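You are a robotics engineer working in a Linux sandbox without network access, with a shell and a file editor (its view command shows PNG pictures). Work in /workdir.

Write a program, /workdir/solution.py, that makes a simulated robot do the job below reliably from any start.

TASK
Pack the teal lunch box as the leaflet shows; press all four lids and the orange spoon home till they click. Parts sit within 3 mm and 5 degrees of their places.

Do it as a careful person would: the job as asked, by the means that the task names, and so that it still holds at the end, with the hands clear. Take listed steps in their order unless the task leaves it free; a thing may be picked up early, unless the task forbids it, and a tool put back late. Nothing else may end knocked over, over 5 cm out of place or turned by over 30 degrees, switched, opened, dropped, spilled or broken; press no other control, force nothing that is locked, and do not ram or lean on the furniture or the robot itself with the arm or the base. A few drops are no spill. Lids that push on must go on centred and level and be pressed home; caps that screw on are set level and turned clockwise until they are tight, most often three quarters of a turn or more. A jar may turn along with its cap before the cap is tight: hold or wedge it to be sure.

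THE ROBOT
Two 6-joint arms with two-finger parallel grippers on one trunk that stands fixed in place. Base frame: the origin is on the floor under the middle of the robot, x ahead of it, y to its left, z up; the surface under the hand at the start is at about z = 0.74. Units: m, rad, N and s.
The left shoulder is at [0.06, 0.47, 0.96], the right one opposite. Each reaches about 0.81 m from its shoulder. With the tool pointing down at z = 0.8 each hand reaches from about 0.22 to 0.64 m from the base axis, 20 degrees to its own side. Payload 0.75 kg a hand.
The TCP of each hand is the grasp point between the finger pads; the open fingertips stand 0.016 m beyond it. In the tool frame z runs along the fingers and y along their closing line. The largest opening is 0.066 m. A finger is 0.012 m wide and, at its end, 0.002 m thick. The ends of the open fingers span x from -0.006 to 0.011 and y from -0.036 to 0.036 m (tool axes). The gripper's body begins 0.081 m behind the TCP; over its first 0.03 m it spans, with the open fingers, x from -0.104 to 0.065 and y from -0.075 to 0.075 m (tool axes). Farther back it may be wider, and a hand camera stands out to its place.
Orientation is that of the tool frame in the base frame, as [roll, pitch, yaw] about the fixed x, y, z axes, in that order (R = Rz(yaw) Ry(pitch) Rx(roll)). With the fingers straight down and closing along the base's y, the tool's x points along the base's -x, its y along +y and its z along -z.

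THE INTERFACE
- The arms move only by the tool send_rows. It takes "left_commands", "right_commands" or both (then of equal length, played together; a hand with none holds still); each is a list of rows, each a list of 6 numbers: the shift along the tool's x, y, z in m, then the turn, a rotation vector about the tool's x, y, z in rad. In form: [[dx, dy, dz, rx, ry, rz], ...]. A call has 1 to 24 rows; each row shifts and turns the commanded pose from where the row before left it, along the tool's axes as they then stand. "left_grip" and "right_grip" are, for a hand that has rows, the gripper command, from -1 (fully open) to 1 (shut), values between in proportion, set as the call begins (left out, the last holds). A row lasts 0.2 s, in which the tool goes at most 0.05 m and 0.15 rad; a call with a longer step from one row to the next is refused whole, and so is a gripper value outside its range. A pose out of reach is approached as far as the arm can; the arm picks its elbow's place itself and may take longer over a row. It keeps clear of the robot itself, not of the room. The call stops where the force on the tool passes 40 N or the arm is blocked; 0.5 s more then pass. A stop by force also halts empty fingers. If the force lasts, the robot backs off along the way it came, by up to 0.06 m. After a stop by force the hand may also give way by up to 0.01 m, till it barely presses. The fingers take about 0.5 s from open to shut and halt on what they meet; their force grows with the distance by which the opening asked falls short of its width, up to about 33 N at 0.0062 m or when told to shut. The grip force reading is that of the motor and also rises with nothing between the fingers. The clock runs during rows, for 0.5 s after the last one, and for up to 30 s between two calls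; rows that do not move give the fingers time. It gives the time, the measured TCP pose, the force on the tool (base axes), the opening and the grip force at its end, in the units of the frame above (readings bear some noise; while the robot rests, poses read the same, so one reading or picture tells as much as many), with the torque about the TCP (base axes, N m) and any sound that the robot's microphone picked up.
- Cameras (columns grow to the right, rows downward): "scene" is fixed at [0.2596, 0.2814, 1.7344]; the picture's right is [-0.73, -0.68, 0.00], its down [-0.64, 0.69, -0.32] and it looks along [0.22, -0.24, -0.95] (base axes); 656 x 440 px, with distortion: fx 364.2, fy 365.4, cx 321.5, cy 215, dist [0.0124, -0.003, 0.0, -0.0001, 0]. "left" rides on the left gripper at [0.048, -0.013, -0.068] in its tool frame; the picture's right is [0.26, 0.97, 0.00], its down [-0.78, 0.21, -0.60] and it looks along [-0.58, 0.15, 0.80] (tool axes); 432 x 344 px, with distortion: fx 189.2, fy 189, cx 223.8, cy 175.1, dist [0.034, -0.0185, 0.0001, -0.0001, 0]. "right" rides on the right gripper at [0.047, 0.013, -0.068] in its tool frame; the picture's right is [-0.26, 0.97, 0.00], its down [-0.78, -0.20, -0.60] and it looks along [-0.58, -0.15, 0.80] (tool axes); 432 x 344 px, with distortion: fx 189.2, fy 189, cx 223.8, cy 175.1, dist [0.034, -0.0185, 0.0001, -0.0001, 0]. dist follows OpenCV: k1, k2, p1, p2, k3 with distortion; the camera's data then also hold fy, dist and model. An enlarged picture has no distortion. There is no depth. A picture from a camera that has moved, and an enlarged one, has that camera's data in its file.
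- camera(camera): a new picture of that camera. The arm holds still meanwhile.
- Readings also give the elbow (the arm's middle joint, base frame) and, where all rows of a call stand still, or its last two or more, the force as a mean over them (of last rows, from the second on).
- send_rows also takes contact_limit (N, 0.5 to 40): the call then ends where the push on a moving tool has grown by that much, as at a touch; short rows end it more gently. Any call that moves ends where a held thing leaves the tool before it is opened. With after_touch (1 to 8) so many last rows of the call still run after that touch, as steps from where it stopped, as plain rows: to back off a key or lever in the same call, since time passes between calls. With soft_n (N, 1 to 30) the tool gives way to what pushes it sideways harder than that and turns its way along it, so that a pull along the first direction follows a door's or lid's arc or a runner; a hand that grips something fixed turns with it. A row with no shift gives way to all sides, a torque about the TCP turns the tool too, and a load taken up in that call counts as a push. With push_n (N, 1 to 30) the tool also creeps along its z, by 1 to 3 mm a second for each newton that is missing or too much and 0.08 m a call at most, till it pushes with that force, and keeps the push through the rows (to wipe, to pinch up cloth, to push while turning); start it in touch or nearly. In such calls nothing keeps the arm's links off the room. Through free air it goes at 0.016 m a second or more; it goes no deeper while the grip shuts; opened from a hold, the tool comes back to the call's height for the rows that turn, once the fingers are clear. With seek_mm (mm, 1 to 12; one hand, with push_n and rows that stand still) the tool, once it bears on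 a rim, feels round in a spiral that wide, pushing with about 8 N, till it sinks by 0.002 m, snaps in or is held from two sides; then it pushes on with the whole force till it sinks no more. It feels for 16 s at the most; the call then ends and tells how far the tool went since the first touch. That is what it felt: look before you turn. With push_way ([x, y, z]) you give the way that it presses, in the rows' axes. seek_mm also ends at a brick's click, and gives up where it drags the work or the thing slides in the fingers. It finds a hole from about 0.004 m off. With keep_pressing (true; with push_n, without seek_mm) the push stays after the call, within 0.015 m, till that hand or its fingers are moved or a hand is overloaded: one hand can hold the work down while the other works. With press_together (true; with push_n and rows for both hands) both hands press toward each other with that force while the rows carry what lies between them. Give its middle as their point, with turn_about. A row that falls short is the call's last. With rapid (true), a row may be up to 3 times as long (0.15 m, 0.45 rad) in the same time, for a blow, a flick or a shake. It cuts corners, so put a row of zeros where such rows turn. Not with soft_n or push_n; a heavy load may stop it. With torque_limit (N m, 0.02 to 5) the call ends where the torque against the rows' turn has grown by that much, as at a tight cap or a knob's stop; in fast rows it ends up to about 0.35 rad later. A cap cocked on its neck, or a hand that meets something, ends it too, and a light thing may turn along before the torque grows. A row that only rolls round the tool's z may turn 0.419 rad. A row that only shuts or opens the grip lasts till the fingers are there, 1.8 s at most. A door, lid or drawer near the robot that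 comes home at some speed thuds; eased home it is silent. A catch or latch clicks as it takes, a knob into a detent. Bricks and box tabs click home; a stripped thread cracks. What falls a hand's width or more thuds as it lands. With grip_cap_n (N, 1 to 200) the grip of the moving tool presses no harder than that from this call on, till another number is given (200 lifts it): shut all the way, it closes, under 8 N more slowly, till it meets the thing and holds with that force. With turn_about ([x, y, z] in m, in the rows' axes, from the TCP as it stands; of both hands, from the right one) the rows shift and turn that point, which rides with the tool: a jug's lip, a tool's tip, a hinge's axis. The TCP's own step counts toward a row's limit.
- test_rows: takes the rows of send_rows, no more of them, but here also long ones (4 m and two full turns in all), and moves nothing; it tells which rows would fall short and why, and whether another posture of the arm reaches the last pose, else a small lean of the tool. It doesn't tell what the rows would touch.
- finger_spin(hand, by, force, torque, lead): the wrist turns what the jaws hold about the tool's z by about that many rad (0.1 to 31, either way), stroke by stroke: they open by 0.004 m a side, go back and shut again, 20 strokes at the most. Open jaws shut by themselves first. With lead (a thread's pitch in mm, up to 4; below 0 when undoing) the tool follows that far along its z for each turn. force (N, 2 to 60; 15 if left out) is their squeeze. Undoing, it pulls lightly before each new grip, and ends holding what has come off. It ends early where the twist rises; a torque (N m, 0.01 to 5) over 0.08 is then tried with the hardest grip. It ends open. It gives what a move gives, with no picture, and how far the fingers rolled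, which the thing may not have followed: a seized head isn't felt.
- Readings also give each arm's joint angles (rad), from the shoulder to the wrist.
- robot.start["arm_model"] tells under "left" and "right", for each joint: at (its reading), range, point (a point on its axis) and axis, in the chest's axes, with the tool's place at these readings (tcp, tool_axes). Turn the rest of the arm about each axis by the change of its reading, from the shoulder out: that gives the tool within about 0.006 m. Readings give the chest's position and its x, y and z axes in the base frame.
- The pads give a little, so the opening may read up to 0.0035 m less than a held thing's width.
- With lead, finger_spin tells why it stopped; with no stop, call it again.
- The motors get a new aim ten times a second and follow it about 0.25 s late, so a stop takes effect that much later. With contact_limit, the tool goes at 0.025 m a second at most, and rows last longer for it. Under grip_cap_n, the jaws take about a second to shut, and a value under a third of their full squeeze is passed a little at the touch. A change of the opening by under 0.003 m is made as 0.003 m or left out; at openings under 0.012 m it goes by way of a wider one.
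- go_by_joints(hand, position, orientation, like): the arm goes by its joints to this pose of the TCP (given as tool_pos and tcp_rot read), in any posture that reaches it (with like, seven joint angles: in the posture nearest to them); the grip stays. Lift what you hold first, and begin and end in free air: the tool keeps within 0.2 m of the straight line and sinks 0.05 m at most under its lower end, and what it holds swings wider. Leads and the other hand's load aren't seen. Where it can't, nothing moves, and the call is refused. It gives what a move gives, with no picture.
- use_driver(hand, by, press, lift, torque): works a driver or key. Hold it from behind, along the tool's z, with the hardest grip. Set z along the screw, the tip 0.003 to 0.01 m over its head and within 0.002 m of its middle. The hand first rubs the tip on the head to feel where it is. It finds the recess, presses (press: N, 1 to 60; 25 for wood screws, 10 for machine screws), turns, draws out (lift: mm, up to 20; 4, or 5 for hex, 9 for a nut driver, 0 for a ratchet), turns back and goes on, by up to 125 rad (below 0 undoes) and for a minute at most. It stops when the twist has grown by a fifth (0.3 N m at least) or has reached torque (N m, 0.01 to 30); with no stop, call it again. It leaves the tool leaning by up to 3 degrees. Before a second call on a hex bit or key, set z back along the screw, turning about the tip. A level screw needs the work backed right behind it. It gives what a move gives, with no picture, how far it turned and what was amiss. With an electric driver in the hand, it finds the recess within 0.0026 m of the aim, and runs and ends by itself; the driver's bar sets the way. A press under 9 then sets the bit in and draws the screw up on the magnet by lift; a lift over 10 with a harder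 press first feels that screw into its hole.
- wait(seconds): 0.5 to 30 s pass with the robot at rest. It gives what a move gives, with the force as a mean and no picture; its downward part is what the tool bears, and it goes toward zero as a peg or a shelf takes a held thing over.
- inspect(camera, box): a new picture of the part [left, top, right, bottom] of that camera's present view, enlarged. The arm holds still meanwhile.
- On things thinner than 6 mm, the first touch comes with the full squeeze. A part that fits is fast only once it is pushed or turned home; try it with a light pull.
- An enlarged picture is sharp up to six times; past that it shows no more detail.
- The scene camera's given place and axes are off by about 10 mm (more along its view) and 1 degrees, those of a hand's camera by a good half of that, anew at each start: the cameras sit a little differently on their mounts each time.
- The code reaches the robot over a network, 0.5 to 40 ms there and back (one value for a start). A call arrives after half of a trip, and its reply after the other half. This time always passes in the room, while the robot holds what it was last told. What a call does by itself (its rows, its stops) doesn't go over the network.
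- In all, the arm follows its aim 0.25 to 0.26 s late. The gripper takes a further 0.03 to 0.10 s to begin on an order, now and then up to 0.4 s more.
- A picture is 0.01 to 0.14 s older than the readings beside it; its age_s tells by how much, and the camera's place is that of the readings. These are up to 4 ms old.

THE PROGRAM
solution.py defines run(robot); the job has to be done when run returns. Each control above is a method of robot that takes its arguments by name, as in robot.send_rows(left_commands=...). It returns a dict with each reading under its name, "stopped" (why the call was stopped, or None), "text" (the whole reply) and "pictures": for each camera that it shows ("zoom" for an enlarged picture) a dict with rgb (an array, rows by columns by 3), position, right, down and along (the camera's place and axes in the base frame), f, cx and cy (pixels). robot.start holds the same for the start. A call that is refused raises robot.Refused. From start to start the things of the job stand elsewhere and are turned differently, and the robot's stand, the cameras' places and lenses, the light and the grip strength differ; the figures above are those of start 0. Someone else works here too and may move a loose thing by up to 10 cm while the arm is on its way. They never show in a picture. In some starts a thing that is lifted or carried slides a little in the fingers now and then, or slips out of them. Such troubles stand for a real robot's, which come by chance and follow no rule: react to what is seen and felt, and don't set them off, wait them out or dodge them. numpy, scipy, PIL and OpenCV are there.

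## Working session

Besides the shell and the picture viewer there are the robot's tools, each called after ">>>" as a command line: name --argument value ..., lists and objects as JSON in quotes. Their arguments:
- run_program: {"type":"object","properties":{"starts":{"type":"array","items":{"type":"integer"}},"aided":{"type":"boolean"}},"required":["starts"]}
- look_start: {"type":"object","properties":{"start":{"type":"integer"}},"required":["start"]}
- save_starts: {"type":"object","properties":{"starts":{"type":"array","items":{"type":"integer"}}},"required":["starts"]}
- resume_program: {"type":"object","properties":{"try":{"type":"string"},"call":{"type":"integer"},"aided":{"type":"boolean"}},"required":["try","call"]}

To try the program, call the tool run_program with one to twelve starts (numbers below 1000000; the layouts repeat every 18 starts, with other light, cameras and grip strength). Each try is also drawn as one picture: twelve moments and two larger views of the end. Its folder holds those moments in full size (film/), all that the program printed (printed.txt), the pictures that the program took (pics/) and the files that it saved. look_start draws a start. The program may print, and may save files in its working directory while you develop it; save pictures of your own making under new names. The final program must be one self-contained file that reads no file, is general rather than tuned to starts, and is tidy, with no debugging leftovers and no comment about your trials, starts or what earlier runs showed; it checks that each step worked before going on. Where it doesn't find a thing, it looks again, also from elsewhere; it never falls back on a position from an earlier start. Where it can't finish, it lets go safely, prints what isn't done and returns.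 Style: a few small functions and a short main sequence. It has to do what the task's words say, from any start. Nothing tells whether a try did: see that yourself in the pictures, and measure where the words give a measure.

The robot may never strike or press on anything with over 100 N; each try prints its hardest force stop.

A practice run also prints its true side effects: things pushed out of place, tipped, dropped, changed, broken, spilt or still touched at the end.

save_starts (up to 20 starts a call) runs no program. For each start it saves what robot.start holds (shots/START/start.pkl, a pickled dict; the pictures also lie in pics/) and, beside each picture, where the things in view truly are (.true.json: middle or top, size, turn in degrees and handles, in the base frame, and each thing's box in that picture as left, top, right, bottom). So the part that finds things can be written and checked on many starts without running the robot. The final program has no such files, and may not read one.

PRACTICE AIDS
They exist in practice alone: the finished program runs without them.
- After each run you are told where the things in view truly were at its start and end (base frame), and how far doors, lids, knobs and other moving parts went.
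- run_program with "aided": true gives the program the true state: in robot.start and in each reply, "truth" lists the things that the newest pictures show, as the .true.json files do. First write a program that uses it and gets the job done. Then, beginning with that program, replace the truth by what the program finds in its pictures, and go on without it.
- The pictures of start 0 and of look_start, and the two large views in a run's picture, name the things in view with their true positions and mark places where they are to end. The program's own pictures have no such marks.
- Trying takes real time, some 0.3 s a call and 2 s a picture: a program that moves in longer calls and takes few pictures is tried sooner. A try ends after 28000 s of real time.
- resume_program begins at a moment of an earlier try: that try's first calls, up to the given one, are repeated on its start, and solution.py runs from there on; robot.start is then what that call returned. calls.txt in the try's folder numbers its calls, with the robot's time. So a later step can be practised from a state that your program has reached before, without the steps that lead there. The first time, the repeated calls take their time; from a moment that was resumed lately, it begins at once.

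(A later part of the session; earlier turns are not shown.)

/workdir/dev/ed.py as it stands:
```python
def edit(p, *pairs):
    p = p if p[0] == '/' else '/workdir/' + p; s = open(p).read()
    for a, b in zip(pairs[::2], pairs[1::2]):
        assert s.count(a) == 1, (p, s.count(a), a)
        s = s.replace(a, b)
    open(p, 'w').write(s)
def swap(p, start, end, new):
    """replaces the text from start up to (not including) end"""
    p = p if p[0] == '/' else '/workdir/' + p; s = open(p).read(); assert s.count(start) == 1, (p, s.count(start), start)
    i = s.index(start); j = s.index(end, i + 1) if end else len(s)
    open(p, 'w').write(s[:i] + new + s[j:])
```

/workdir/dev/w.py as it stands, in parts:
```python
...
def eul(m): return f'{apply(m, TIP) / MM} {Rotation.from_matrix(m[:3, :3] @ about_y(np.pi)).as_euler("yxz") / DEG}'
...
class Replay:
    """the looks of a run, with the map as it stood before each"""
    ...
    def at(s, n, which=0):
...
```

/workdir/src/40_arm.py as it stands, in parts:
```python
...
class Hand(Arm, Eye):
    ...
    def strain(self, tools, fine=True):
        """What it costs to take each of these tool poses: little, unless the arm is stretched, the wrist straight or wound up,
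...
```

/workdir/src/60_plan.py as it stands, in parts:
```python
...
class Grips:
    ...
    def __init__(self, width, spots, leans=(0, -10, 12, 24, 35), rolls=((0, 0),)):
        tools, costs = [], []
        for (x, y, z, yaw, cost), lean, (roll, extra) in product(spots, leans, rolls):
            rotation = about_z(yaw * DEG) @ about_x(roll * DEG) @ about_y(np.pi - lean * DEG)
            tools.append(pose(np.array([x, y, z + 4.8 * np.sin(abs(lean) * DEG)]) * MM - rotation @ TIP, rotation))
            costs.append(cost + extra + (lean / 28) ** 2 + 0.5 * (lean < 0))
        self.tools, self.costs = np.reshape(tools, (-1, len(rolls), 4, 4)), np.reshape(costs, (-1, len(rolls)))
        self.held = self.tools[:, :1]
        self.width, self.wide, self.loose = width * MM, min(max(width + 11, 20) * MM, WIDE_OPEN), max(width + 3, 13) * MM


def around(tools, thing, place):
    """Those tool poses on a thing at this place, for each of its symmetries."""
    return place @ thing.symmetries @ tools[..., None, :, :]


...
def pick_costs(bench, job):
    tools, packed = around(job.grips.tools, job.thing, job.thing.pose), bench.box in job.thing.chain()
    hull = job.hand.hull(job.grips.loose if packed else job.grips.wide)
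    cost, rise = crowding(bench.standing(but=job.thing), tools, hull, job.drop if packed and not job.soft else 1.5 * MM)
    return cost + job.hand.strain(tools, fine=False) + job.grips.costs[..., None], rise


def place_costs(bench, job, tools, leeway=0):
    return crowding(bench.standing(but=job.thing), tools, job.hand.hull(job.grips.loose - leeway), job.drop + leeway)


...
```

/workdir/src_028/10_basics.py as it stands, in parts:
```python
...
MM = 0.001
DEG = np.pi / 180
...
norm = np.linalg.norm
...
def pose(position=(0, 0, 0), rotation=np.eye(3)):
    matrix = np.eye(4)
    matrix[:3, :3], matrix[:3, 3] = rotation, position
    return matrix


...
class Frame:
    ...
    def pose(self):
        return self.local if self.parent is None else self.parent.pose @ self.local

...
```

```bash
cd /workdir; ./p <<'EOF'
from w import *
for run in ('033_start21','033_start39'):
    R=Replay(run)
    lines=[l for l in open(f'/workdir/runs/{run}/log.txt') if 'choose_grip short' in l]
    n=int(lines[-1].split()[0][1:])
    n=max(x[0] for x in R.S if x[0]<=n); b,jobs,*_=R.at(n,-1); job=jobs[2]
    grips,(taking,rises)=job.grips,pick_costs(b,job)
    tools=around(grips.held,job.thing,job.place)
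    pc,pr=place_costs(b,job,tools); st=job.hand.strain(tools)
    totals=taking+(pc+st).min(2,keepdims=True)
    print(run,n,job.thing.pose[:3,3])
    for k in np.argsort(totals.ravel())[:14:1]:
        g,r,s=np.unravel_index(k,totals.shape)
        sq=job.thing.pose@job.thing.symmetries[s]@grips.held[g,0]; h=job.hand
        d=norm((sq[:3,3]-h.bias[:3]-h.length*sq[:3,2]-h.shoulder)[:2])/MM
        w=(pc+st)[g,0].argmin()
        print(eul(grips.tools[g,r]),s,'tot %.1f take %.1f place %.1f strain %.1f rise %.1f dsq %.0f'%(totals[g,r,s],taking[g,r,s],pc[g,0,w],st[g,0,w],pr[g,0,w]/MM,d))
EOF
```

```text
033_start21 148 [ 0.63 -0.05  0.74]
[16.    0.   32.75] [-35. -16. 180.] 0 tot 16.3 take 15.8 place 0.3 strain 0.3 rise 2.7 dsq 634
[-16.     0.    32.75] [-35. -16.   0.] 1 tot 16.3 take 15.8 place 0.3 strain 0.3 rise 2.7 dsq 634
[16.    0.   33.27] [-43. -16. 180.] 0 tot 16.7 take 16.0 place 0.5 strain 0.2 rise 7.4 dsq 626
[-16.     0.    33.27] [-43. -16.   0.] 1 tot 16.7 take 16.0 place 0.5 strain 0.2 rise 7.4 dsq 626
[ 0.    0.   33.27] [-43. -16. 180.] 0 tot 16.8 take 16.4 place 0.2 strain 0.2 rise 4.0 dsq 631
[ 0.    0.   33.27] [-43. -16.   0.] 1 tot 16.8 take 16.4 place 0.2 strain 0.2 rise 4.0 dsq 631
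[ 0.    0.   33.73] [-51. -16.  -0.] 1 tot 18.2 take 17.1 place 0.9 strain 0.2 rise 9.8 dsq 624
[ 0.    0.   33.73] [-51. -16. 180.] 0 tot 18.2 take 17.1 place 0.9 strain 0.2 rise 9.8 dsq 624
[16.    0.   33.73] [-51. -16. 180.] 0 tot 18.2 take 16.8 place 1.2 strain 0.2 rise 11.1 dsq 619
[-16.     0.    33.73] [-51. -16.  -0.] 1 tot 18.2 take 16.8 place 1.2 strain 0.2 rise 11.1 dsq 619
[-16.     0.    33.27] [-43.  -5.  -0.] 1 tot 54.4 take 53.7 place 0.5 strain 0.2 rise 7.4 dsq 626
[16.    0.   33.27] [-43.  -5. 180.] 0 tot 54.4 take 53.7 place 0.5 strain 0.2 rise 7.4 dsq 626
[-16.     0.    33.27] [-43. -10.  -0.] 1 tot 54.4 take 53.7 place 0.5 strain 0.2 rise 7.4 dsq 626
[16.    0.   33.27] [-43. -10. 180.] 0 tot 54.4 take 53.7 place 0.5 strain 0.2 rise 7.4 dsq 626
033_start39 174 [ 0.63 -0.09  0.74]
[16.    0.   32.75] [-35. -16. 180.] 0 tot 16.3 take 15.1 place 0.3 strain 0.8 rise 2.7 dsq 629
[-16.     0.    32.75] [-35. -16.   0.] 1 tot 16.3 take 15.1 place 0.3 strain 0.8 rise 2.7 dsq 629
[-16.     0.    33.27] [-43. -16.   0.] 1 tot 16.3 take 15.3 place 0.5 strain 0.5 rise 7.4 dsq 621
[16.    0.   33.27] [-43. -16. 180.] 0 tot 16.3 take 15.3 place 0.5 strain 0.5 rise 7.4 dsq 621
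[ 0.    0.   33.27] [-43. -16. 180.] 0 tot 16.6 take 15.7 place 0.2 strain 0.7 rise 4.0 dsq 627
[ 0.    0.   33.27] [-43. -16.   0.] 1 tot 16.6 take 15.7 place 0.2 strain 0.7 rise 4.0 dsq 627
[ 0.    0.   33.73] [-51. -16.  -0.] 1 tot 17.7 take 16.3 place 0.9 strain 0.5 rise 9.8 dsq 619
[ 0.    0.   33.73] [-51. -16. 180.] 0 tot 17.7 take 16.3 place 0.9 strain 0.5 rise 9.8 dsq 619
[-16.     0.    33.73] [-51. -16.  -0.] 1 tot 17.7 take 16.1 place 1.3 strain 0.3 rise 11.1 dsq 614
[16.    0.   33.73] [-51. -16. 180.] 0 tot 17.7 take 16.1 place 1.3 strain 0.3 rise 11.1 dsq 614
[16.    0.   33.73] [-51. -16.  -0.] 1 tot 18.8 take 17.8 place 0.4 strain 0.6 rise 6.4 dsq 625
[-16.     0.    33.73] [-51. -16. 180.] 0 tot 18.8 take 17.8 place 0.4 strain 0.6 rise 6.4 dsq 625
[30.    0.   31.95] [-24. -16. 180.] 0 tot 19.0 take 16.0 place 1.7 strain 1.3 rise 12.2 dsq 638
[-30.     0.    31.95] [-24. -16.  -0.] 1 tot 19.0 take 16.0 place 1.7 strain 1.3 rise 12.2 dsq 638
```

```bash
cd /workdir; rm -rf src_033; cp -r src src_033; ./p <<'EOF'
from ed import *
edit('/workdir/src/60_plan.py', "costs.append(cost + extra + (lean / 28) ** 2 + 0.5 * (lean < 0))", "costs.append(cost + extra * np.cos(lean * DEG) + (lean / 28) ** 2 + 0.5 * (lean < 0))")
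EOF
./mk dev/none.py
```

```text
(no output)
```

>>> run_program --starts '[54,57,58,70,55,56,59,62,67,61,64,71]' --aided true

```text
start 54: the program ran to its end; ended at 1191 s after 730 calls; force stops 0; side effects: none; picture: runs/034_start54/film.png
truly, at the start (base frame, m): teal lunch box middle [0.475, -0.005, 0.769], turned -90.0 degrees; long divider middle [0.525, -0.283, 0.767], turned -85.0 degrees; short divider middle [0.577, -0.218, 0.767], turned -85.0 degrees; short divider middle [0.586, -0.338, 0.767], turned -85.0 degrees; green guacamole pot middle [0.59, 0.177, 0.764], turned 2.0 degrees; red salsa pot middle [0.558, 0.326, 0.764], turned 115.0 degrees; yellow queso pot middle [0.587, 0.253, 0.764], turned 2.0 degrees; foil burrito middle [0.415, 0.291, 0.762], turned -88.0 degrees; foil burrito middle [0.34, 0.288, 0.762], turned -88.0 degrees; blue ice pack middle [0.319, 0.178, 0.766], turned 125.0 degrees; mandarin middle [0.421, 0.178, 0.762], turned 2.0 degrees; green pot lid middle [0.503, 0.25, 0.749], turned 2.0 degrees; red pot lid middle [0.506, 0.174, 0.749], turned 2.0 degrees; yellow pot lid middle [0.478, 0.329, 0.749], turned -84.0 degrees; lunch box lid middle [0.362, -0.295, 0.757], turned -85.0 degrees; orange spoon middle [0.481, -0.286, 0.749], turned -85.0 degrees
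truly, at the end (base frame, m): teal lunch box middle [0.343, 0.005, 0.769], turned -92.0 degrees; green guacamole pot middle [0.391, 0.072, 0.764], turned 45.0 degrees; red salsa pot middle [0.389, 0.003, 0.764], turned 118.0 degrees; yellow queso pot middle [0.387, -0.067, 0.764], turned 3.0 degrees; foil burrito middle [0.335, 0.057, 0.762], turned -92.0 degrees; foil burrito middle [0.291, 0.058, 0.762], turned -92.0 degrees; blue ice pack middle [0.311, -0.017, 0.766], turned 178.0 degrees; mandarin middle [0.309, -0.069, 0.762], turned -60.0 degrees; green pot lid middle [0.391, 0.072, 0.782], turned 4.0 degrees; red pot lid middle [0.389, 0.003, 0.782], turned 15.0 degrees; yellow pot lid middle [0.387, -0.067, 0.782], turned -26.0 degrees; lunch box lid middle [0.343, 0.005, 0.806], turned -92.0 degrees; orange spoon middle [0.293, -0.014, 0.807], turned -92.0 degrees; bamboo tray middle [0.457, 0.248, 0.745], turned -88.0 degrees; grey drying tray middle [0.447, -0.289, 0.749], turned -85.0 degrees

start 57: the program ran to its end; ended at 1568 s after 977 calls; force stops 0; side effects: none; picture: runs/034_start57/film.png
truly, at the start (base frame, m): teal lunch box middle [0.532, 0.136, 0.769], turned -93.0 degrees; long divider middle [0.57, -0.142, 0.767], turned -87.0 degrees; short divider middle [0.624, -0.079, 0.767], turned -87.0 degrees; short divider middle [0.63, -0.199, 0.767], turned -87.0 degrees; green guacamole pot middle [0.624, 0.324, 0.764], turned -1.0 degrees; red salsa pot middle [0.626, 0.475, 0.764], turned -1.0 degrees; yellow queso pot middle [0.625, 0.4, 0.764], turned -1.0 degrees; foil burrito middle [0.455, 0.447, 0.762], turned -91.0 degrees; foil burrito middle [0.38, 0.448, 0.762], turned -91.0 degrees;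 blue ice pack middle [0.36, 0.32, 0.766], turned -150.0 degrees; mandarin middle [0.456, 0.334, 0.762], turned -1.0 degrees; green pot lid middle [0.541, 0.401, 0.749], turned -1.0 degrees; red pot lid middle [0.54, 0.325, 0.749], turned -1.0 degrees; yellow pot lid middle [0.542, 0.477, 0.749], turned -1.0 degrees; lunch box lid middle [0.408, -0.15, 0.757], turned -87.0 degrees; orange spoon middle [0.526, -0.144, 0.749], turned -87.0 degrees
truly, at the end (base frame, m): teal lunch box middle [0.38, 0.109, 0.769], turned -84.0 degrees; green guacamole pot middle [0.419, 0.183, 0.764], turned 40.0 degrees; red salsa pot middle [0.425, 0.113, 0.764], turned -6.0 degrees; yellow queso pot middle [0.433, 0.043, 0.764], turned -7.0 degrees; foil burrito middle [0.365, 0.16, 0.762], turned -84.0 degrees; foil burrito middle [0.322, 0.156, 0.762], turned -84.0 degrees; blue ice pack middle [0.35, 0.084, 0.766], turned -175.0 degrees; mandarin middle [0.355, 0.032, 0.762], turned -119.0 degrees; green pot lid middle [0.419, 0.183, 0.782], turned -6.0 degrees; red pot lid middle [0.425, 0.113, 0.782], turned -69.0 degrees; yellow pot lid middle [0.433, 0.043, 0.782], turned -68.0 degrees; lunch box lid middle [0.38, 0.109, 0.806], turned -84.0 degrees; orange spoon middle [0.333, 0.083, 0.807], turned -84.0 degrees; grey drying tray middle [0.48, -0.149, 0.749], turned -87.0 degrees; bamboo tray middle [0.495, 0.401, 0.745], turned -91.0 degrees

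start 58: the program ran to its end; ended at 1424 s after 874 calls; force stops 0; side effects: none; picture: runs/034_start58/film.png
truly, at the start (base frame, m): teal lunch box middle [0.501, 0.148, 0.769], turned -34.0 degrees; long divider middle [0.498, -0.137, 0.767], turned -89.0 degrees; short divider middle [0.553, -0.076, 0.767], turned -89.0 degrees; short divider middle [0.556, -0.196, 0.767], turned -89.0 degrees; green guacamole pot middle [0.587, 0.34, 0.764], turned -4.0 degrees; red salsa pot middle [0.588, 0.488, 0.764], turned 21.0 degrees; yellow queso pot middle [0.57, 0.41, 0.764], turned 0.0 degrees; foil burrito middle [0.399, 0.455, 0.762], turned -90.0 degrees; foil burrito middle [0.324, 0.455, 0.762], turned -90.0 degrees; blue ice pack middle [0.315, 0.342, 0.766], turned 0.0 degrees; mandarin middle [0.402, 0.342, 0.762], turned 0.0 degrees; green pot lid middle [0.486, 0.41, 0.749], turned 0.0 degrees; red pot lid middle [0.486, 0.334, 0.749], turned 0.0 degrees; yellow pot lid middle [0.486, 0.486, 0.749], turned 0.0 degrees; lunch box lid middle [0.335, -0.141, 0.757], turned -89.0 degrees; orange spoon middle [0.454, -0.138, 0.749], turned -89.0 degrees
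truly, at the end (base frame, m): teal lunch box middle [0.319, 0.121, 0.769], turned -87.0 degrees; long divider middle [0.329, 0.122, 0.767], turned -87.0 degrees; short divider middle [0.289, 0.082, 0.767], turned -177.0 degrees; green guacamole pot middle [0.36, 0.193, 0.764], turned 44.0 degrees; red salsa pot middle [0.364, 0.124, 0.764], turned 12.0 degrees; yellow queso pot middle [0.368, 0.053, 0.764], turned -12.0 degrees; foil burrito middle [0.305, 0.174, 0.762], turned -87.0 degrees; foil burrito middle [0.26, 0.171, 0.762], turned -86.0 degrees; blue ice pack middle [0.287, 0.097, 0.766], turned 3.0 degrees; mandarin middle [0.289, 0.044, 0.762], turned -43.0 degrees; green pot lid middle [0.36, 0.193, 0.782], turned 18.0 degrees; red pot lid middle [0.364, 0.124, 0.782], turned 37.0 degrees; yellow pot lid middle [0.368, 0.053, 0.782], turned -85.0 degrees; lunch box lid middle [0.319, 0.121, 0.806], turned -87.0 degrees; orange spoon middle [0.27, 0.098, 0.807], turned -86.0 degrees; grey drying tray middle [0.417, -0.139, 0.749], turned -89.0 degrees

start 70: the program ran to its end; ended at 356 s after 234 calls; force stops 0; side effects: none; picture: runs/034_start70/film.png
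truly, at the start (base frame, m): teal lunch box middle [0.475, 0.145, 0.769], turned -90.0 degrees; long divider middle [0.522, -0.129, 0.767], turned -91.0 degrees; short divider middle [0.58, -0.07, 0.767], turned -91.0 degrees; short divider middle [0.577, -0.19, 0.767], turned -91.0 degrees; green guacamole pot middle [0.594, 0.323, 0.764], turned 1.0 degrees; red salsa pot middle [0.591, 0.475, 0.764], turned 1.0 degrees; yellow queso pot middle [0.592, 0.399, 0.764], turned 1.0 degrees; foil burrito middle [0.422, 0.441, 0.762], turned -89.0 degrees; foil burrito middle [0.347, 0.44, 0.762], turned -89.0 degrees; blue ice pack middle [0.339, 0.327, 0.766], turned 1.0 degrees; mandarin middle [0.426, 0.328, 0.762], turned 1.0 degrees; green pot lid middle [0.508, 0.398, 0.749], turned 1.0 degrees; red pot lid middle [0.51, 0.322, 0.749], turned 1.0 degrees; yellow pot lid middle [0.507, 0.474, 0.749], turned 1.0 degrees; lunch box lid middle [0.359, -0.125, 0.757], turned -91.0 degrees; orange spoon middle [0.478, -0.128, 0.749], turned -91.0 degrees
truly, at the end (base frame, m): teal lunch box middle [0.39, 0.097, 0.769], turned -2.0 degrees; long divider middle [0.524, -0.134, 0.767], turned -92.0 degrees; short divider middle [0.583, -0.076, 0.767], turned -92.0 degrees; short divider middle [0.578, -0.196, 0.767], turned -92.0 degrees; green guacamole pot middle [0.594, 0.323, 0.764], turned 1.0 degrees; red salsa pot middle [0.591, 0.475, 0.764], turned 1.0 degrees; yellow queso pot middle [0.592, 0.399, 0.764], turned 1.0 degrees; foil burrito middle [0.421, 0.441, 0.762], turned -89.0 degrees; foil burrito middle [0.346, 0.44, 0.762], turned -89.0 degrees; blue ice pack middle [0.339, 0.327, 0.766], turned 1.0 degrees; mandarin middle [0.426, 0.328,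 0.762], turned 1.0 degrees; green pot lid middle [0.508, 0.398, 0.749], turned 1.0 degrees; red pot lid middle [0.51, 0.322, 0.749], turned 1.0 degrees; yellow pot lid middle [0.507, 0.474, 0.749], turned 1.0 degrees; lunch box lid middle [0.361, -0.128, 0.757], turned -92.0 degrees; orange spoon middle [0.479, -0.132, 0.749], turned -92.0 degrees

start 55: the program ran to its end; ended at 1173 s after 751 calls; force stops 0; side effects: none; picture: runs/034_start55/film.png
truly, at the start (base frame, m): teal lunch box middle [0.48, -0.001, 0.769], turned -92.0 degrees; long divider middle [0.503, -0.289, 0.767], turned -87.0 degrees; short divider middle [0.556, -0.225, 0.767], turned -87.0 degrees; short divider middle [0.564, -0.345, 0.767], turned -87.0 degrees; green guacamole pot middle [0.577, 0.184, 0.764], turned 0.0 degrees; red salsa pot middle [0.564, 0.325, 0.764], turned 89.0 degrees; yellow queso pot middle [0.577, 0.26, 0.764], turned 0.0 degrees; foil burrito middle [0.407, 0.304, 0.762], turned -90.0 degrees; foil burrito middle [0.332, 0.303, 0.762], turned -90.0 degrees; blue ice pack middle [0.322, 0.19, 0.766], turned 0.0 degrees; mandarin middle [0.409, 0.191, 0.762], turned 0.0 degrees; green pot lid middle [0.493, 0.259, 0.749], turned 0.0 degrees; red pot lid middle [0.493, 0.183, 0.749], turned 0.0 degrees; yellow pot lid middle [0.492, 0.335, 0.749], turned 0.0 degrees; lunch box lid middle [0.34, -0.298, 0.757], turned -87.0 degrees; orange spoon middle [0.459, -0.292, 0.749], turned -87.0 degrees
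truly, at the end (base frame, m): teal lunch box middle [0.342, 0.017, 0.769], turned -92.0 degrees; long divider middle [0.353, 0.017, 0.767], turned -92.0 degrees; short divider middle [0.309, -0.02, 0.767], turned 178.0 degrees; short divider middle [0.31, 0.012, 0.767], turned 178.0 degrees; green guacamole pot middle [0.39, 0.085, 0.764], turned 44.0 degrees; red salsa pot middle [0.386, 0.016, 0.764], turned 74.0 degrees; yellow queso pot middle [0.384, -0.055, 0.764], turned 9.0 degrees; foil burrito middle [0.333, 0.069, 0.762], turned -92.0 degrees; foil burrito middle [0.29, 0.071, 0.762], turned -92.0 degrees; blue ice pack middle [0.309, -0.004, 0.766], turned -2.0 degrees; mandarin middle [0.409, 0.191, 0.762], turned 0.0 degrees; green pot lid middle [0.39, 0.085, 0.782], turned 47.0 degrees; red pot lid middle [0.386, 0.016, 0.782], turned 28.0 degrees; yellow pot lid middle [0.384, -0.055, 0.782], turned 47.0 degrees; lunch box lid middle [0.342, -0.298, 0.757], turned -87.0 degrees; orange spoon middle [0.46, -0.291, 0.749], turned -87.0 degrees

start 56: the program ran to its end; ended at 1216 s after 730 calls; force stops 0; side effects: none; picture: runs/034_start56/film.png
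truly, at the start (base frame, m): teal lunch box middle [0.473, 0.042, 0.769], turned -84.0 degrees; long divider middle [0.509, -0.248, 0.767], turned -93.0 degrees; short divider middle [0.569, -0.191, 0.767], turned -93.0 degrees; short divider middle [0.563, -0.311, 0.767], turned -93.0 degrees; green guacamole pot middle [0.57, 0.234, 0.764], turned 0.0 degrees; red salsa pot middle [0.57, 0.386, 0.764], turned 0.0 degrees; yellow queso pot middle [0.57, 0.31, 0.764], turned 0.0 degrees; foil burrito middle [0.4, 0.355, 0.762], turned -90.0 degrees; foil burrito middle [0.325, 0.355, 0.762], turned -90.0 degrees; blue ice pack middle [0.315, 0.242, 0.766], turned 0.0 degrees; mandarin middle [0.402, 0.242, 0.762], turned 0.0 degrees; green pot lid middle [0.486, 0.31, 0.749], turned 0.0 degrees; red pot lid middle [0.486, 0.234, 0.749], turned 0.0 degrees; yellow pot lid middle [0.486, 0.386, 0.749], turned 0.0 degrees; lunch box lid middle [0.346, -0.24, 0.757], turned -93.0 degrees; orange spoon middle [0.472, -0.203, 0.749], turned -98.0 degrees
truly, at the end (base frame, m): teal lunch box middle [0.341, 0.033, 0.769], turned -82.0 degrees; green guacamole pot middle [0.375, 0.107, 0.764], turned 42.0 degrees; red salsa pot middle [0.385, 0.038, 0.764], turned -21.0 degrees; yellow queso pot middle [0.394, -0.031, 0.764], turned 40.0 degrees; foil burrito middle [0.323, 0.083, 0.762], turned -82.0 degrees; foil burrito middle [0.279, 0.078, 0.762], turned -82.0 degrees; blue ice pack middle [0.312, 0.006, 0.766], turned 8.0 degrees; mandarin middle [0.319, -0.047, 0.762], turned -52.0 degrees; green pot lid middle [0.375, 0.107, 0.782], turned -8.0 degrees; red pot lid middle [0.385, 0.038, 0.782], turned -82.0 degrees; lunch box lid middle [0.341, 0.033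, 0.806], turned -82.0 degrees; orange spoon middle [0.294, 0.006, 0.807], turned -82.0 degrees; grey drying tray middle [0.431, -0.244, 0.749], turned -93.0 degrees; bamboo tray middle [0.44, 0.31, 0.745], turned -90.0 degrees

start 59: the program ran to its end; ended at 1295 s after 796 calls; force stops 0; side effects: none; picture: runs/034_start59/film.png
truly, at the start (base frame, m): teal lunch box middle [0.522, 0.01, 0.769], turned -91.0 degrees; long divider middle [0.56, -0.289, 0.767], turned -86.0 degrees; short divider middle [0.613, -0.225, 0.767], turned -86.0 degrees; short divider middle [0.62, -0.345, 0.767], turned -86.0 degrees; green guacamole pot middle [0.62, 0.184, 0.764], turned 0.0 degrees; red salsa pot middle [0.62, 0.336, 0.764], turned 0.0 degrees; yellow queso pot middle [0.62, 0.26, 0.764], turned 0.0 degrees; foil burrito middle [0.45, 0.305, 0.762], turned -90.0 degrees; foil burrito middle [0.388, 0.301, 0.762], turned -74.0 degrees; blue ice pack middle [0.384, 0.194, 0.766], turned 118.0 degrees; mandarin middle [0.452, 0.192, 0.762], turned 0.0 degrees; green pot lid middle [0.536, 0.26, 0.749], turned 0.0 degrees; red pot lid middle [0.536, 0.184, 0.749], turned 0.0 degrees; yellow pot lid middle [0.536, 0.336, 0.749], turned 0.0 degrees; lunch box lid middle [0.397, -0.299, 0.757], turned -86.0 degrees; orange spoon middle [0.516, -0.292, 0.749], turned -86.0 degrees
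truly, at the end (base frame, m): teal lunch box middle [0.375, 0.025, 0.769], turned -91.0 degrees; green guacamole pot middle [0.421, 0.093, 0.764], turned 43.0 degrees; red salsa pot middle [0.42, 0.023, 0.764], turned 2.0 degrees; yellow queso pot middle [0.419, -0.046, 0.764], turned -2.0 degrees; foil burrito middle [0.363, 0.078, 0.762], turned -91.0 degrees; foil burrito middle [0.321, 0.078, 0.762], turned -91.0 degrees; blue ice pack middle [0.343, 0.003, 0.766], turned 179.0 degrees; mandarin middle [0.343, -0.048, 0.762], turned -60.0 degrees; green pot lid middle [0.421, 0.093, 0.782], turned 13.0 degrees; red pot lid middle [0.42, 0.023, 0.782], turned 43.0 degrees; yellow pot lid middle [0.419, -0.046, 0.782], turned 28.0 degrees; lunch box lid middle [0.375, 0.025, 0.806], turned -91.0 degrees; orange spoon middle [0.325, 0.005, 0.807], turned -91.0 degrees; bamboo tray middle [0.49, 0.26, 0.745], turned -90.0 degrees; grey drying tray middle [0.475, -0.296, 0.749], turned -86.0 degrees

start 62: the program ran to its end; ended at 1625 s after 964 calls; force stops 0; side effects: none; picture: runs/034_start62/film.png
truly, at the start (base frame, m): teal lunch box middle [0.531, 0.094, 0.769], turned -101.0 degrees; long divider middle [0.551, -0.193, 0.767], turned -92.0 degrees; short divider middle [0.61, -0.135, 0.767], turned -92.0 degrees; short divider middle [0.606, -0.255, 0.767], turned -92.0 degrees; green guacamole pot middle [0.629, 0.271, 0.764], turned -72.0 degrees; red salsa pot middle [0.611, 0.432, 0.764], turned 0.0 degrees; yellow queso pot middle [0.611, 0.356, 0.764], turned 0.0 degrees; foil burrito middle [0.439, 0.416, 0.762], turned 98.0 degrees; foil burrito middle [0.352, 0.363, 0.762], turned -135.0 degrees; blue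 ice pack middle [0.357, 0.287, 0.766], turned 0.0 degrees; mandarin middle [0.444, 0.288, 0.762], turned 0.0 degrees; green pot lid middle [0.527, 0.356, 0.749], turned 0.0 degrees; red pot lid middle [0.528, 0.28, 0.749], turned 0.0 degrees; yellow pot lid middle [0.527, 0.432, 0.749], turned 0.0 degrees; lunch box lid middle [0.388, -0.187, 0.757], turned -92.0 degrees; orange spoon middle [0.507, -0.191, 0.749], turned -92.0 degrees
truly, at the end (base frame, m): teal lunch box middle [0.381, 0.074, 0.769], turned -87.0 degrees; green guacamole pot middle [0.423, 0.145, 0.764], turned -35.0 degrees; red salsa pot middle [0.425, 0.076, 0.764], turned -7.0 degrees; yellow queso pot middle [0.429, 0.006, 0.764], turned -9.0 degrees; foil burrito middle [0.368, 0.126, 0.762], turned 92.0 degrees; foil burrito middle [0.324, 0.124, 0.762], turned 94.0 degrees; blue ice pack middle [0.35, 0.051, 0.766], turned 3.0 degrees; mandarin middle [0.353, -0.001, 0.762], turned -102.0 degrees; green pot lid middle [0.423, 0.145, 0.782], turned 47.0 degrees; red pot lid middle [0.425, 0.076, 0.782], turned -88.0 degrees; yellow pot lid middle [0.429, 0.006, 0.782], turned -71.0 degrees; lunch box lid middle [0.381, 0.074, 0.806], turned -87.0 degrees; orange spoon middle [0.332, 0.051, 0.807], turned -87.0 degrees; grey drying tray middle [0.473, -0.19, 0.749], turned -92.0 degrees; bamboo tray middle [0.481, 0.356, 0.745], turned -90.0 degrees

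start 67: the program ran to its end; ended at 1129 s after 723 calls; force stops 0; side effects: none; picture: runs/034_start67/film.png
truly, at the start (base frame, m): teal lunch box middle [0.534, 0.087, 0.769], turned -87.0 degrees; long divider middle [0.562, -0.189, 0.767], turned -86.0 degrees; short divider middle [0.615, -0.126, 0.767], turned -86.0 degrees; short divider middle [0.623, -0.246, 0.767], turned -86.0 degrees; green guacamole pot middle [0.636, 0.271, 0.764], turned -2.0 degrees; red salsa pot middle [0.642, 0.423, 0.764], turned -2.0 degrees; yellow queso pot middle [0.639, 0.347, 0.764], turned -2.0 degrees; foil burrito middle [0.471, 0.399, 0.762], turned -92.0 degrees; foil burrito middle [0.396, 0.402, 0.762], turned -92.0 degrees; blue ice pack middle [0.387, 0.309, 0.766], turned -154.0 degrees; mandarin middle [0.468, 0.286, 0.762], turned -2.0 degrees; green pot lid middle [0.555, 0.35, 0.749], turned -2.0 degrees; red pot lid middle [0.552, 0.274, 0.749], turned -2.0 degrees; yellow pot lid middle [0.558, 0.426, 0.749], turned -2.0 degrees; lunch box lid middle [0.4, -0.2, 0.757], turned -86.0 degrees; orange spoon middle [0.518, -0.193, 0.749], turned -86.0 degrees
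truly, at the end (base frame, m): teal lunch box middle [0.378, 0.059, 0.769], turned -92.0 degrees; long divider middle [0.389, 0.058, 0.767], turned -92.0 degrees; green guacamole pot middle [0.426, 0.126, 0.764], turned 21.0 degrees; red salsa pot middle [0.423, 0.056, 0.764], turned -15.0 degrees; yellow queso pot middle [0.421, -0.014, 0.764], turned -3.0 degrees; foil burrito middle [0.37, 0.112, 0.762], turned -93.0 degrees; foil burrito middle [0.328, 0.114, 0.762], turned -92.0 degrees; blue ice pack middle [0.346, 0.038, 0.766], turned 177.0 degrees; mandarin middle [0.343, -0.016, 0.762], turned -94.0 degrees; green pot lid middle [0.426, 0.126, 0.782], turned -15.0 degrees; red pot lid middle [0.423, 0.056, 0.782], turned 40.0 degrees; yellow pot lid middle [0.421, -0.014, 0.782], turned -76.0 degrees; lunch box lid middle [0.378, 0.059, 0.806], turned -92.0 degrees; orange spoon middle [0.328, 0.041, 0.807], turned -93.0 degrees; grey drying tray middle [0.481, -0.196, 0.749], turned -86.0 degrees; bamboo tray middle [0.509, 0.352, 0.745], turned -92.0 degrees

start 61: the program ran to its end; ended at 1510 s after 871 calls; force stops 0; side effects: none; picture: runs/034_start61/film.png
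truly, at the start (base frame, m): teal lunch box middle [0.47, -0.015, 0.769], turned 19.0 degrees; long divider middle [0.524, -0.283, 0.767], turned -87.0 degrees; short divider middle [0.578, -0.221, 0.767], turned -87.0 degrees; short divider middle [0.583, -0.341, 0.767], turned -87.0 degrees; green guacamole pot middle [0.573, 0.176, 0.764], turned 5.0 degrees; red salsa pot middle [0.561, 0.328, 0.764], turned 5.0 degrees; yellow queso pot middle [0.567, 0.252, 0.764], turned 5.0 degrees; foil burrito middle [0.394, 0.283, 0.762], turned -85.0 degrees; foil burrito middle [0.319, 0.277, 0.762], turned -85.0 degrees; blue ice pack middle [0.308, 0.171, 0.766], turned -32.0 degrees; mandarin middle [0.405, 0.171, 0.762], turned 5.0 degrees; green pot lid middle [0.484, 0.245, 0.749], turned 5.0 degrees; red pot lid middle [0.49, 0.169, 0.749], turned 5.0 degrees; yellow pot lid middle [0.478, 0.321, 0.749], turned 5.0 degrees; lunch box lid middle [0.361, -0.291, 0.757], turned -87.0 degrees; orange spoon middle [0.48, -0.286, 0.749], turned -87.0 degrees
truly, at the end (base frame, m): teal lunch box middle [0.377, 0.03, 0.769], turned 6.0 degrees; long divider middle [0.376, 0.041, 0.767], turned 5.0 degrees; green guacamole pot middle [0.304, 0.069, 0.764], turned -80.0 degrees; red salsa pot middle [0.373, 0.075, 0.764], turned 12.0 degrees; yellow queso pot middle [0.443, 0.083, 0.764], turned -53.0 degrees; foil burrito middle [0.325, 0.014, 0.762], turned 5.0 degrees; foil burrito middle [0.325, -0.026, 0.762], turned -175.0 degrees; blue ice pack middle [0.403, -0.001, 0.766], turned -85.0 degrees; mandarin middle [0.455, 0.007, 0.762], turned 74.0 degrees; green pot lid middle [0.304, 0.069, 0.782], turned -68.0 degrees; red pot lid middle [0.373, 0.075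, 0.782], turned -5.0 degrees; yellow pot lid middle [0.443, 0.083, 0.782], turned -2.0 degrees; lunch box lid middle [0.377, 0.03, 0.806], turned 5.0 degrees; orange spoon middle [0.402, -0.018, 0.807], turned 5.0 degrees; bamboo tray middle [0.438, 0.242, 0.745], turned -86.0 degrees; grey drying tray middle [0.447, -0.287, 0.749], turned -87.0 degrees

start 64: the program ran to its end; ended at 1278 s after 774 calls; force stops 0; side effects: none; picture: runs/034_start64/film.png
truly, at the start (base frame, m): teal lunch box middle [0.506, -0.013, 0.769], turned 177.0 degrees; long divider middle [0.507, -0.282, 0.767], turned -94.0 degrees; short divider middle [0.568, -0.225, 0.767], turned -94.0 degrees; short divider middle [0.561, -0.345, 0.767], turned -94.0 degrees; green guacamole pot middle [0.57, 0.176, 0.764], turned 5.0 degrees; red salsa pot middle [0.558, 0.327, 0.764], turned 5.0 degrees; yellow queso pot middle [0.564, 0.251, 0.764], turned 5.0 degrees; foil burrito middle [0.391, 0.283, 0.762], turned -85.0 degrees; foil burrito middle [0.316, 0.277, 0.762], turned -85.0 degrees; blue ice pack middle [0.303, 0.174, 0.766], turned -43.0 degrees; mandarin middle [0.402, 0.17, 0.762], turned 5.0 degrees; green pot lid middle [0.48, 0.245, 0.749], turned 5.0 degrees; red pot lid middle [0.486, 0.169, 0.749], turned 5.0 degrees; yellow pot lid middle [0.474, 0.32, 0.749], turned 5.0 degrees; lunch box lid middle [0.345, -0.272, 0.757], turned -94.0 degrees; orange spoon middle [0.463, -0.279, 0.749], turned -94.0 degrees
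truly, at the end (base frame, m): teal lunch box middle [0.381, 0.004, 0.769], turned -168.0 degrees; long divider middle [0.383, -0.006, 0.767], turned -168.0 degrees; green guacamole pot middle [0.459, -0.026, 0.764], turned -28.0 degrees; red salsa pot middle [0.391, -0.04, 0.764], turned -30.0 degrees; yellow queso pot middle [0.323, -0.054, 0.764], turned -73.0 degrees; foil burrito middle [0.431, 0.026, 0.762], turned 11.0 degrees; foil burrito middle [0.421, 0.069, 0.762], turned 12.0 degrees; blue ice pack middle [0.354, 0.031, 0.766], turned -78.0 degrees; mandarin middle [0.299, 0.021, 0.762], turned 30.0 degrees; green pot lid middle [0.459, -0.026, 0.782], turned 35.0 degrees; red pot lid middle [0.391, -0.04, 0.782], turned 31.0 degrees; yellow pot lid middle [0.323, -0.054, 0.782], turned -55.0 degrees; lunch box lid middle [0.381, 0.004, 0.806], turned -168.0 degrees; orange spoon middle [0.351, 0.049, 0.807], turned -169.0 degrees; bamboo tray middle [0.435, 0.241, 0.745], turned -85.0 degrees; grey drying tray middle [0.43, -0.277, 0.749], turned -93.0 degrees

start 71: the program ran to its end; ended at 1447 s after 880 calls; force stops 0; side effects: none; picture: runs/034_start71/film.png
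truly, at the start (base frame, m): teal lunch box middle [0.48, 0.041, 0.769], turned 14.0 degrees; long divider middle [0.501, -0.239, 0.767], turned -91.0 degrees; short divider middle [0.559, -0.18, 0.767], turned -91.0 degrees; short divider middle [0.556, -0.3, 0.767], turned -91.0 degrees; green guacamole pot middle [0.577, 0.218, 0.764], turned -1.0 degrees; red salsa pot middle [0.578, 0.37, 0.764], turned -1.0 degrees; yellow queso pot middle [0.578, 0.294, 0.764], turned -1.0 degrees; foil burrito middle [0.419, 0.35, 0.762], turned -100.0 degrees; foil burrito middle [0.329, 0.39, 0.762], turned -179.0 degrees; blue ice pack middle [0.322, 0.228, 0.766], turned -1.0 degrees; mandarin middle [0.409, 0.227, 0.762], turned -1.0 degrees; green pot lid middle [0.494, 0.294, 0.749], turned -1.0 degrees; red pot lid middle [0.493, 0.218, 0.749], turned -1.0 degrees; yellow pot lid middle [0.494, 0.37, 0.749], turned -1.0 degrees; lunch box lid middle [0.338, -0.235, 0.757], turned -91.0 degrees; orange spoon middle [0.457, -0.238, 0.749], turned -91.0 degrees
truly, at the end (base frame, m): teal lunch box middle [0.36, 0.015, 0.769], turned 2.0 degrees; long divider middle [0.36, 0.026, 0.767], turned 2.0 degrees; green guacamole pot middle [0.29, 0.057, 0.764], turned -87.0 degrees; red salsa pot middle [0.359, 0.059, 0.764], turned -73.0 degrees; yellow queso pot middle [0.429, 0.062, 0.764], turned -56.0 degrees; foil burrito middle [0.308, 0.002, 0.762], turned 1.0 degrees; foil burrito middle [0.308, -0.042, 0.762], turned 1.0 degrees; blue ice pack middle [0.383, -0.018, 0.766], turned -88.0 degrees; mandarin middle [0.436, -0.016, 0.762], turned 76.0 degrees; green pot lid middle [0.29, 0.057, 0.782], turned -43.0 degrees; red pot lid middle [0.359, 0.059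, 0.782], turned 0.0 degrees; yellow pot lid middle [0.429, 0.062, 0.782], turned -9.0 degrees; lunch box lid middle [0.36, 0.015, 0.806], turned 2.0 degrees; orange spoon middle [0.382, -0.034, 0.807], turned 2.0 degrees; grey drying tray middle [0.423, -0.237, 0.749], turned -91.0 degrees; bamboo tray middle [0.448, 0.295, 0.745], turned -91.0 degrees
```

```bash
cd /workdir; ./tr 034; ./judge 034
```

```text
== 034_start54 [731 1191 1527] 731 The lunch box is packed and closed.|; 
== 034_start55 [752 1173 1559] 485 foil burrito|the held thing left the too; 621 blue ice pack|does not sit right; 623 blue ice pack|no grip reaches both the thing and its place; 635 blue ice pack|no grip reaches both the thing and its place; 647 blue ice pack|no grip reaches both the thing and its place; 662 blue ice pack|no grip reaches both the thing and its place; 674 blue ice pack|no grip reaches both the thing and its place; 686 blue ice pack|no grip reaches both the thing and its place; 701 blue ice pack|no grip reaches both the thing and its place; 713 blue ice pack|no grip reaches both the thing and its place; 725 blue ice pack|no grip reaches both the thing and its place; 737 blue ice pack|no grip reaches both the thing and its place; 749 blue ice pack|no grip reaches both the thing and its place; 749 Giving up|could not be packed.; 752 Not done|blue ice pack, mandarin, lunch box lid, orange spoon; 
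== 034_start56 [731 1216 1558] 731 The lunch box is packed and closed.|; 
== 034_start57 [978 1568 2159] 648 mandarin|did not go down on to its seat; 698 mandarin|did not go down on to its seat; 752 mandarin|did not go down on to its seat; 872 mandarin|does not sit right; 978 The lunch box is packed and closed.|; 
== 034_start58 [875 1424 1913] 558 foil burrito|has slid in the fingers; 563 foil burrito|has slid in the fingers; 699 mandarin|does not sit right; 701 mandarin|no grip reaches both the thing and its place; 713 mandarin|no grip reaches both the thing and its place; 725 mandarin|no grip reaches both the thing and its place; 875 The lunch box is packed and closed.|; 
== 034_start59 [797 1295 1702] 797 The lunch box is packed and closed.|; 
== 034_start61 [872 1510 2102] 754 mandarin|does not sit right; 756 mandarin|no grip reaches both the thing and its place; 872 Not done|foil burrito; 
== 034_start62 [965 1625 2302] 486 foil burrito|lay against something, and has to be laid flat first; 561 foil burrito|lay against something, and has to be laid flat first; 745 mandarin|did not go down on to its seat; 801 mandarin|did not go down on to its seat; 965 The lunch box is packed and closed.|; 
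== 034_start64 [775 1278 1710] 743 orange spoon|did not go down on to its seat; 775 The lunch box is packed and closed.|; 
== 034_start67 [724 1129 1463] 724 The lunch box is packed and closed.|; 
== 034_start70 [235 356 440] 61 long divider|no grip reaches both the thing and its place; 100 long divider|lies the other way round; 124 long divider|no grip reaches both the thing and its place; 136 long divider|no grip reaches both the thing and its place; 148 long divider|no grip reaches both the thing and its place; 160 long divider|no grip reaches both the thing and its place; 172 long divider|no grip reaches both the thing and its place; 184 long divider|no grip reaches both the thing and its place; 196 long divider|no grip reaches both the thing and its place; 208 long divider|no grip reaches both the thing and its place; 220 long divider|no grip reaches both the thing and its place; 232 long divider|no grip reaches both the thing and its place; 232 Giving up|could not be packed.; 235 Not done|long divider, short divider, short divider, green guacamole pot, red salsa pot, yellow; 
== 034_start71 [881 1447 1962] 463 foil burrito|lay against something, and has to be laid flat first; 468 foil burrito|has slid in the fingers; 480 foil burrito|out of reach; 570 foil burrito|lay against something, and has to be laid flat first; 790 lunch box lid|did not click; 881 The lunch box is packed and closed.|; 
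034_start54 ok  burr(2.0,0.5)=2.1 burr(1.5,1.0)=1.8 pack(1.1,1.3)=1.7 mand(-0.1,1.1)=1.1
034_start55 BAD mandarin0 [-264.6  -45.2] z0 yaw0 t0; lunch box lid0 [ 301.7 -129.5] z-49 yaw5 t0; orange spoon0 [271.1  39.2] z-58 yaw5 t0  burr(1.0,0.4)=1.1 burr(1.5,-0.0)=1.5 pack(0.1,0.3)=0.3 mand(-264.6,-45.2)=268.4 lid(301.7,-129.5)=328.3 spoo(271.1,39.2)=273.9
034_start56 ok  burr(0.0,-0.8)=0.8 burr(1.2,-0.1)=1.2 pack(0.7,0.0)=0.7 mand(1.0,-0.4)=1.0
034_start57 ok  burr(0.4,1.5)=1.6 burr(0.9,1.2)=1.5 pack(-0.3,0.1)=0.3 mand(-1.2,-0.4)=1.3
034_start58 ok  burr(0.2,-2.0)=2.0 burr(-0.5,-0.4)=0.6 pack(0.3,-0.7)=0.8 mand(0.1,-1.5)=1.5
034_start59 ok  burr(1.2,-0.6)=1.3 burr(0.4,-2.1)=2.2 pack(0.6,0.9)=1.0 mand(-1.7,1.8)=2.4
034_start61 BAD foil burrito0 [-4.4  4. ] z0 yaw-1 t2  pot(1.5,1.4)=2.0 lid(1.5,1.4)=2.0 burr(-4.4,4.0)=6.0 burr(-0.2,0.3)=0.4 pack(0.6,-1.0)=1.2 mand(-0.0,1.5)=1.5
034_start62 ok  burr(0.3,-0.0)=0.3 burr(0.6,0.5)=0.8 pack(-0.7,0.3)=0.7 mand(-1.8,0.6)=1.9
034_start64 ok  burr(0.6,-1.0)=1.1 burr(-0.3,-0.3)=0.4 pack(-1.2,0.5)=1.3 mand(1.5,-1.2)=1.9
034_start67 ok  burr(-0.0,2.4)=2.4 burr(0.5,1.0)=1.1 pack(0.1,1.3)=1.3 mand(1.0,0.1)=1.0
034_start70 BAD long divider0 [274.   36.5] z0 yaw-1 t0; short divider1 [177.  137.5] z0 yaw89 t0; green guacamole pot0 [-108.   74.] z0 yaw0 t0; red salsa pot0 [-330.   71.] z0 yaw0 t0; yellow queso pot0 [-324.   72.] z0 yaw0 t0; green pot lid0 [-183.  -12.] z-33 yaw0 t0; red pot lid0 [-177.  -10.] z-33 yaw0 t0; yellow pot lid0 [-399.  -13.] z-33 yaw0 t0; foil burrito0 [-242.8    1.3] z0 yaw1 t0; foil burrito1 [-206.4  159.6] z0 yaw-34 t2; blue ice pack0 [-204.  -103.5] z0 yaw1 t0; mandarin0 [-258.2  -16.5] z0 yaw0 t0; lunch box lid0 [ 270. -116.] z-49 yaw-1 t0; orange spoon0 [252.5  53. ] z-58 yaw-1 t0  divi(274.0,36.5)=276.4 [short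 divider: unseen] divi(177.0,137.5)=224.1 pot(-108.0,74.0)=130.9 pot(-330.0,71.0)=337.6 pot(-324.0,72.0)=331.9 lid(-183.0,-12.0)=183.4 lid(-177.0,-10.0)=177.3 lid(-399.0,-13.0)=399.2 burr(-242.8,1.3)=242.8 burr(-206.4,159.6)=260.9 pack(-204.0,-103.5)=228.8 mand(-258.2,-16.5)=258.7 lid(270.0,-116.0)=293.9 spoo(252.5,53.0)=258.0
034_start71 ok  burr(-0.8,-0.9)=1.1 burr(0.8,-0.4)=0.9 pack(-0.2,-1.3)=1.3 mand(-0.3,-1.1)=1.2
```

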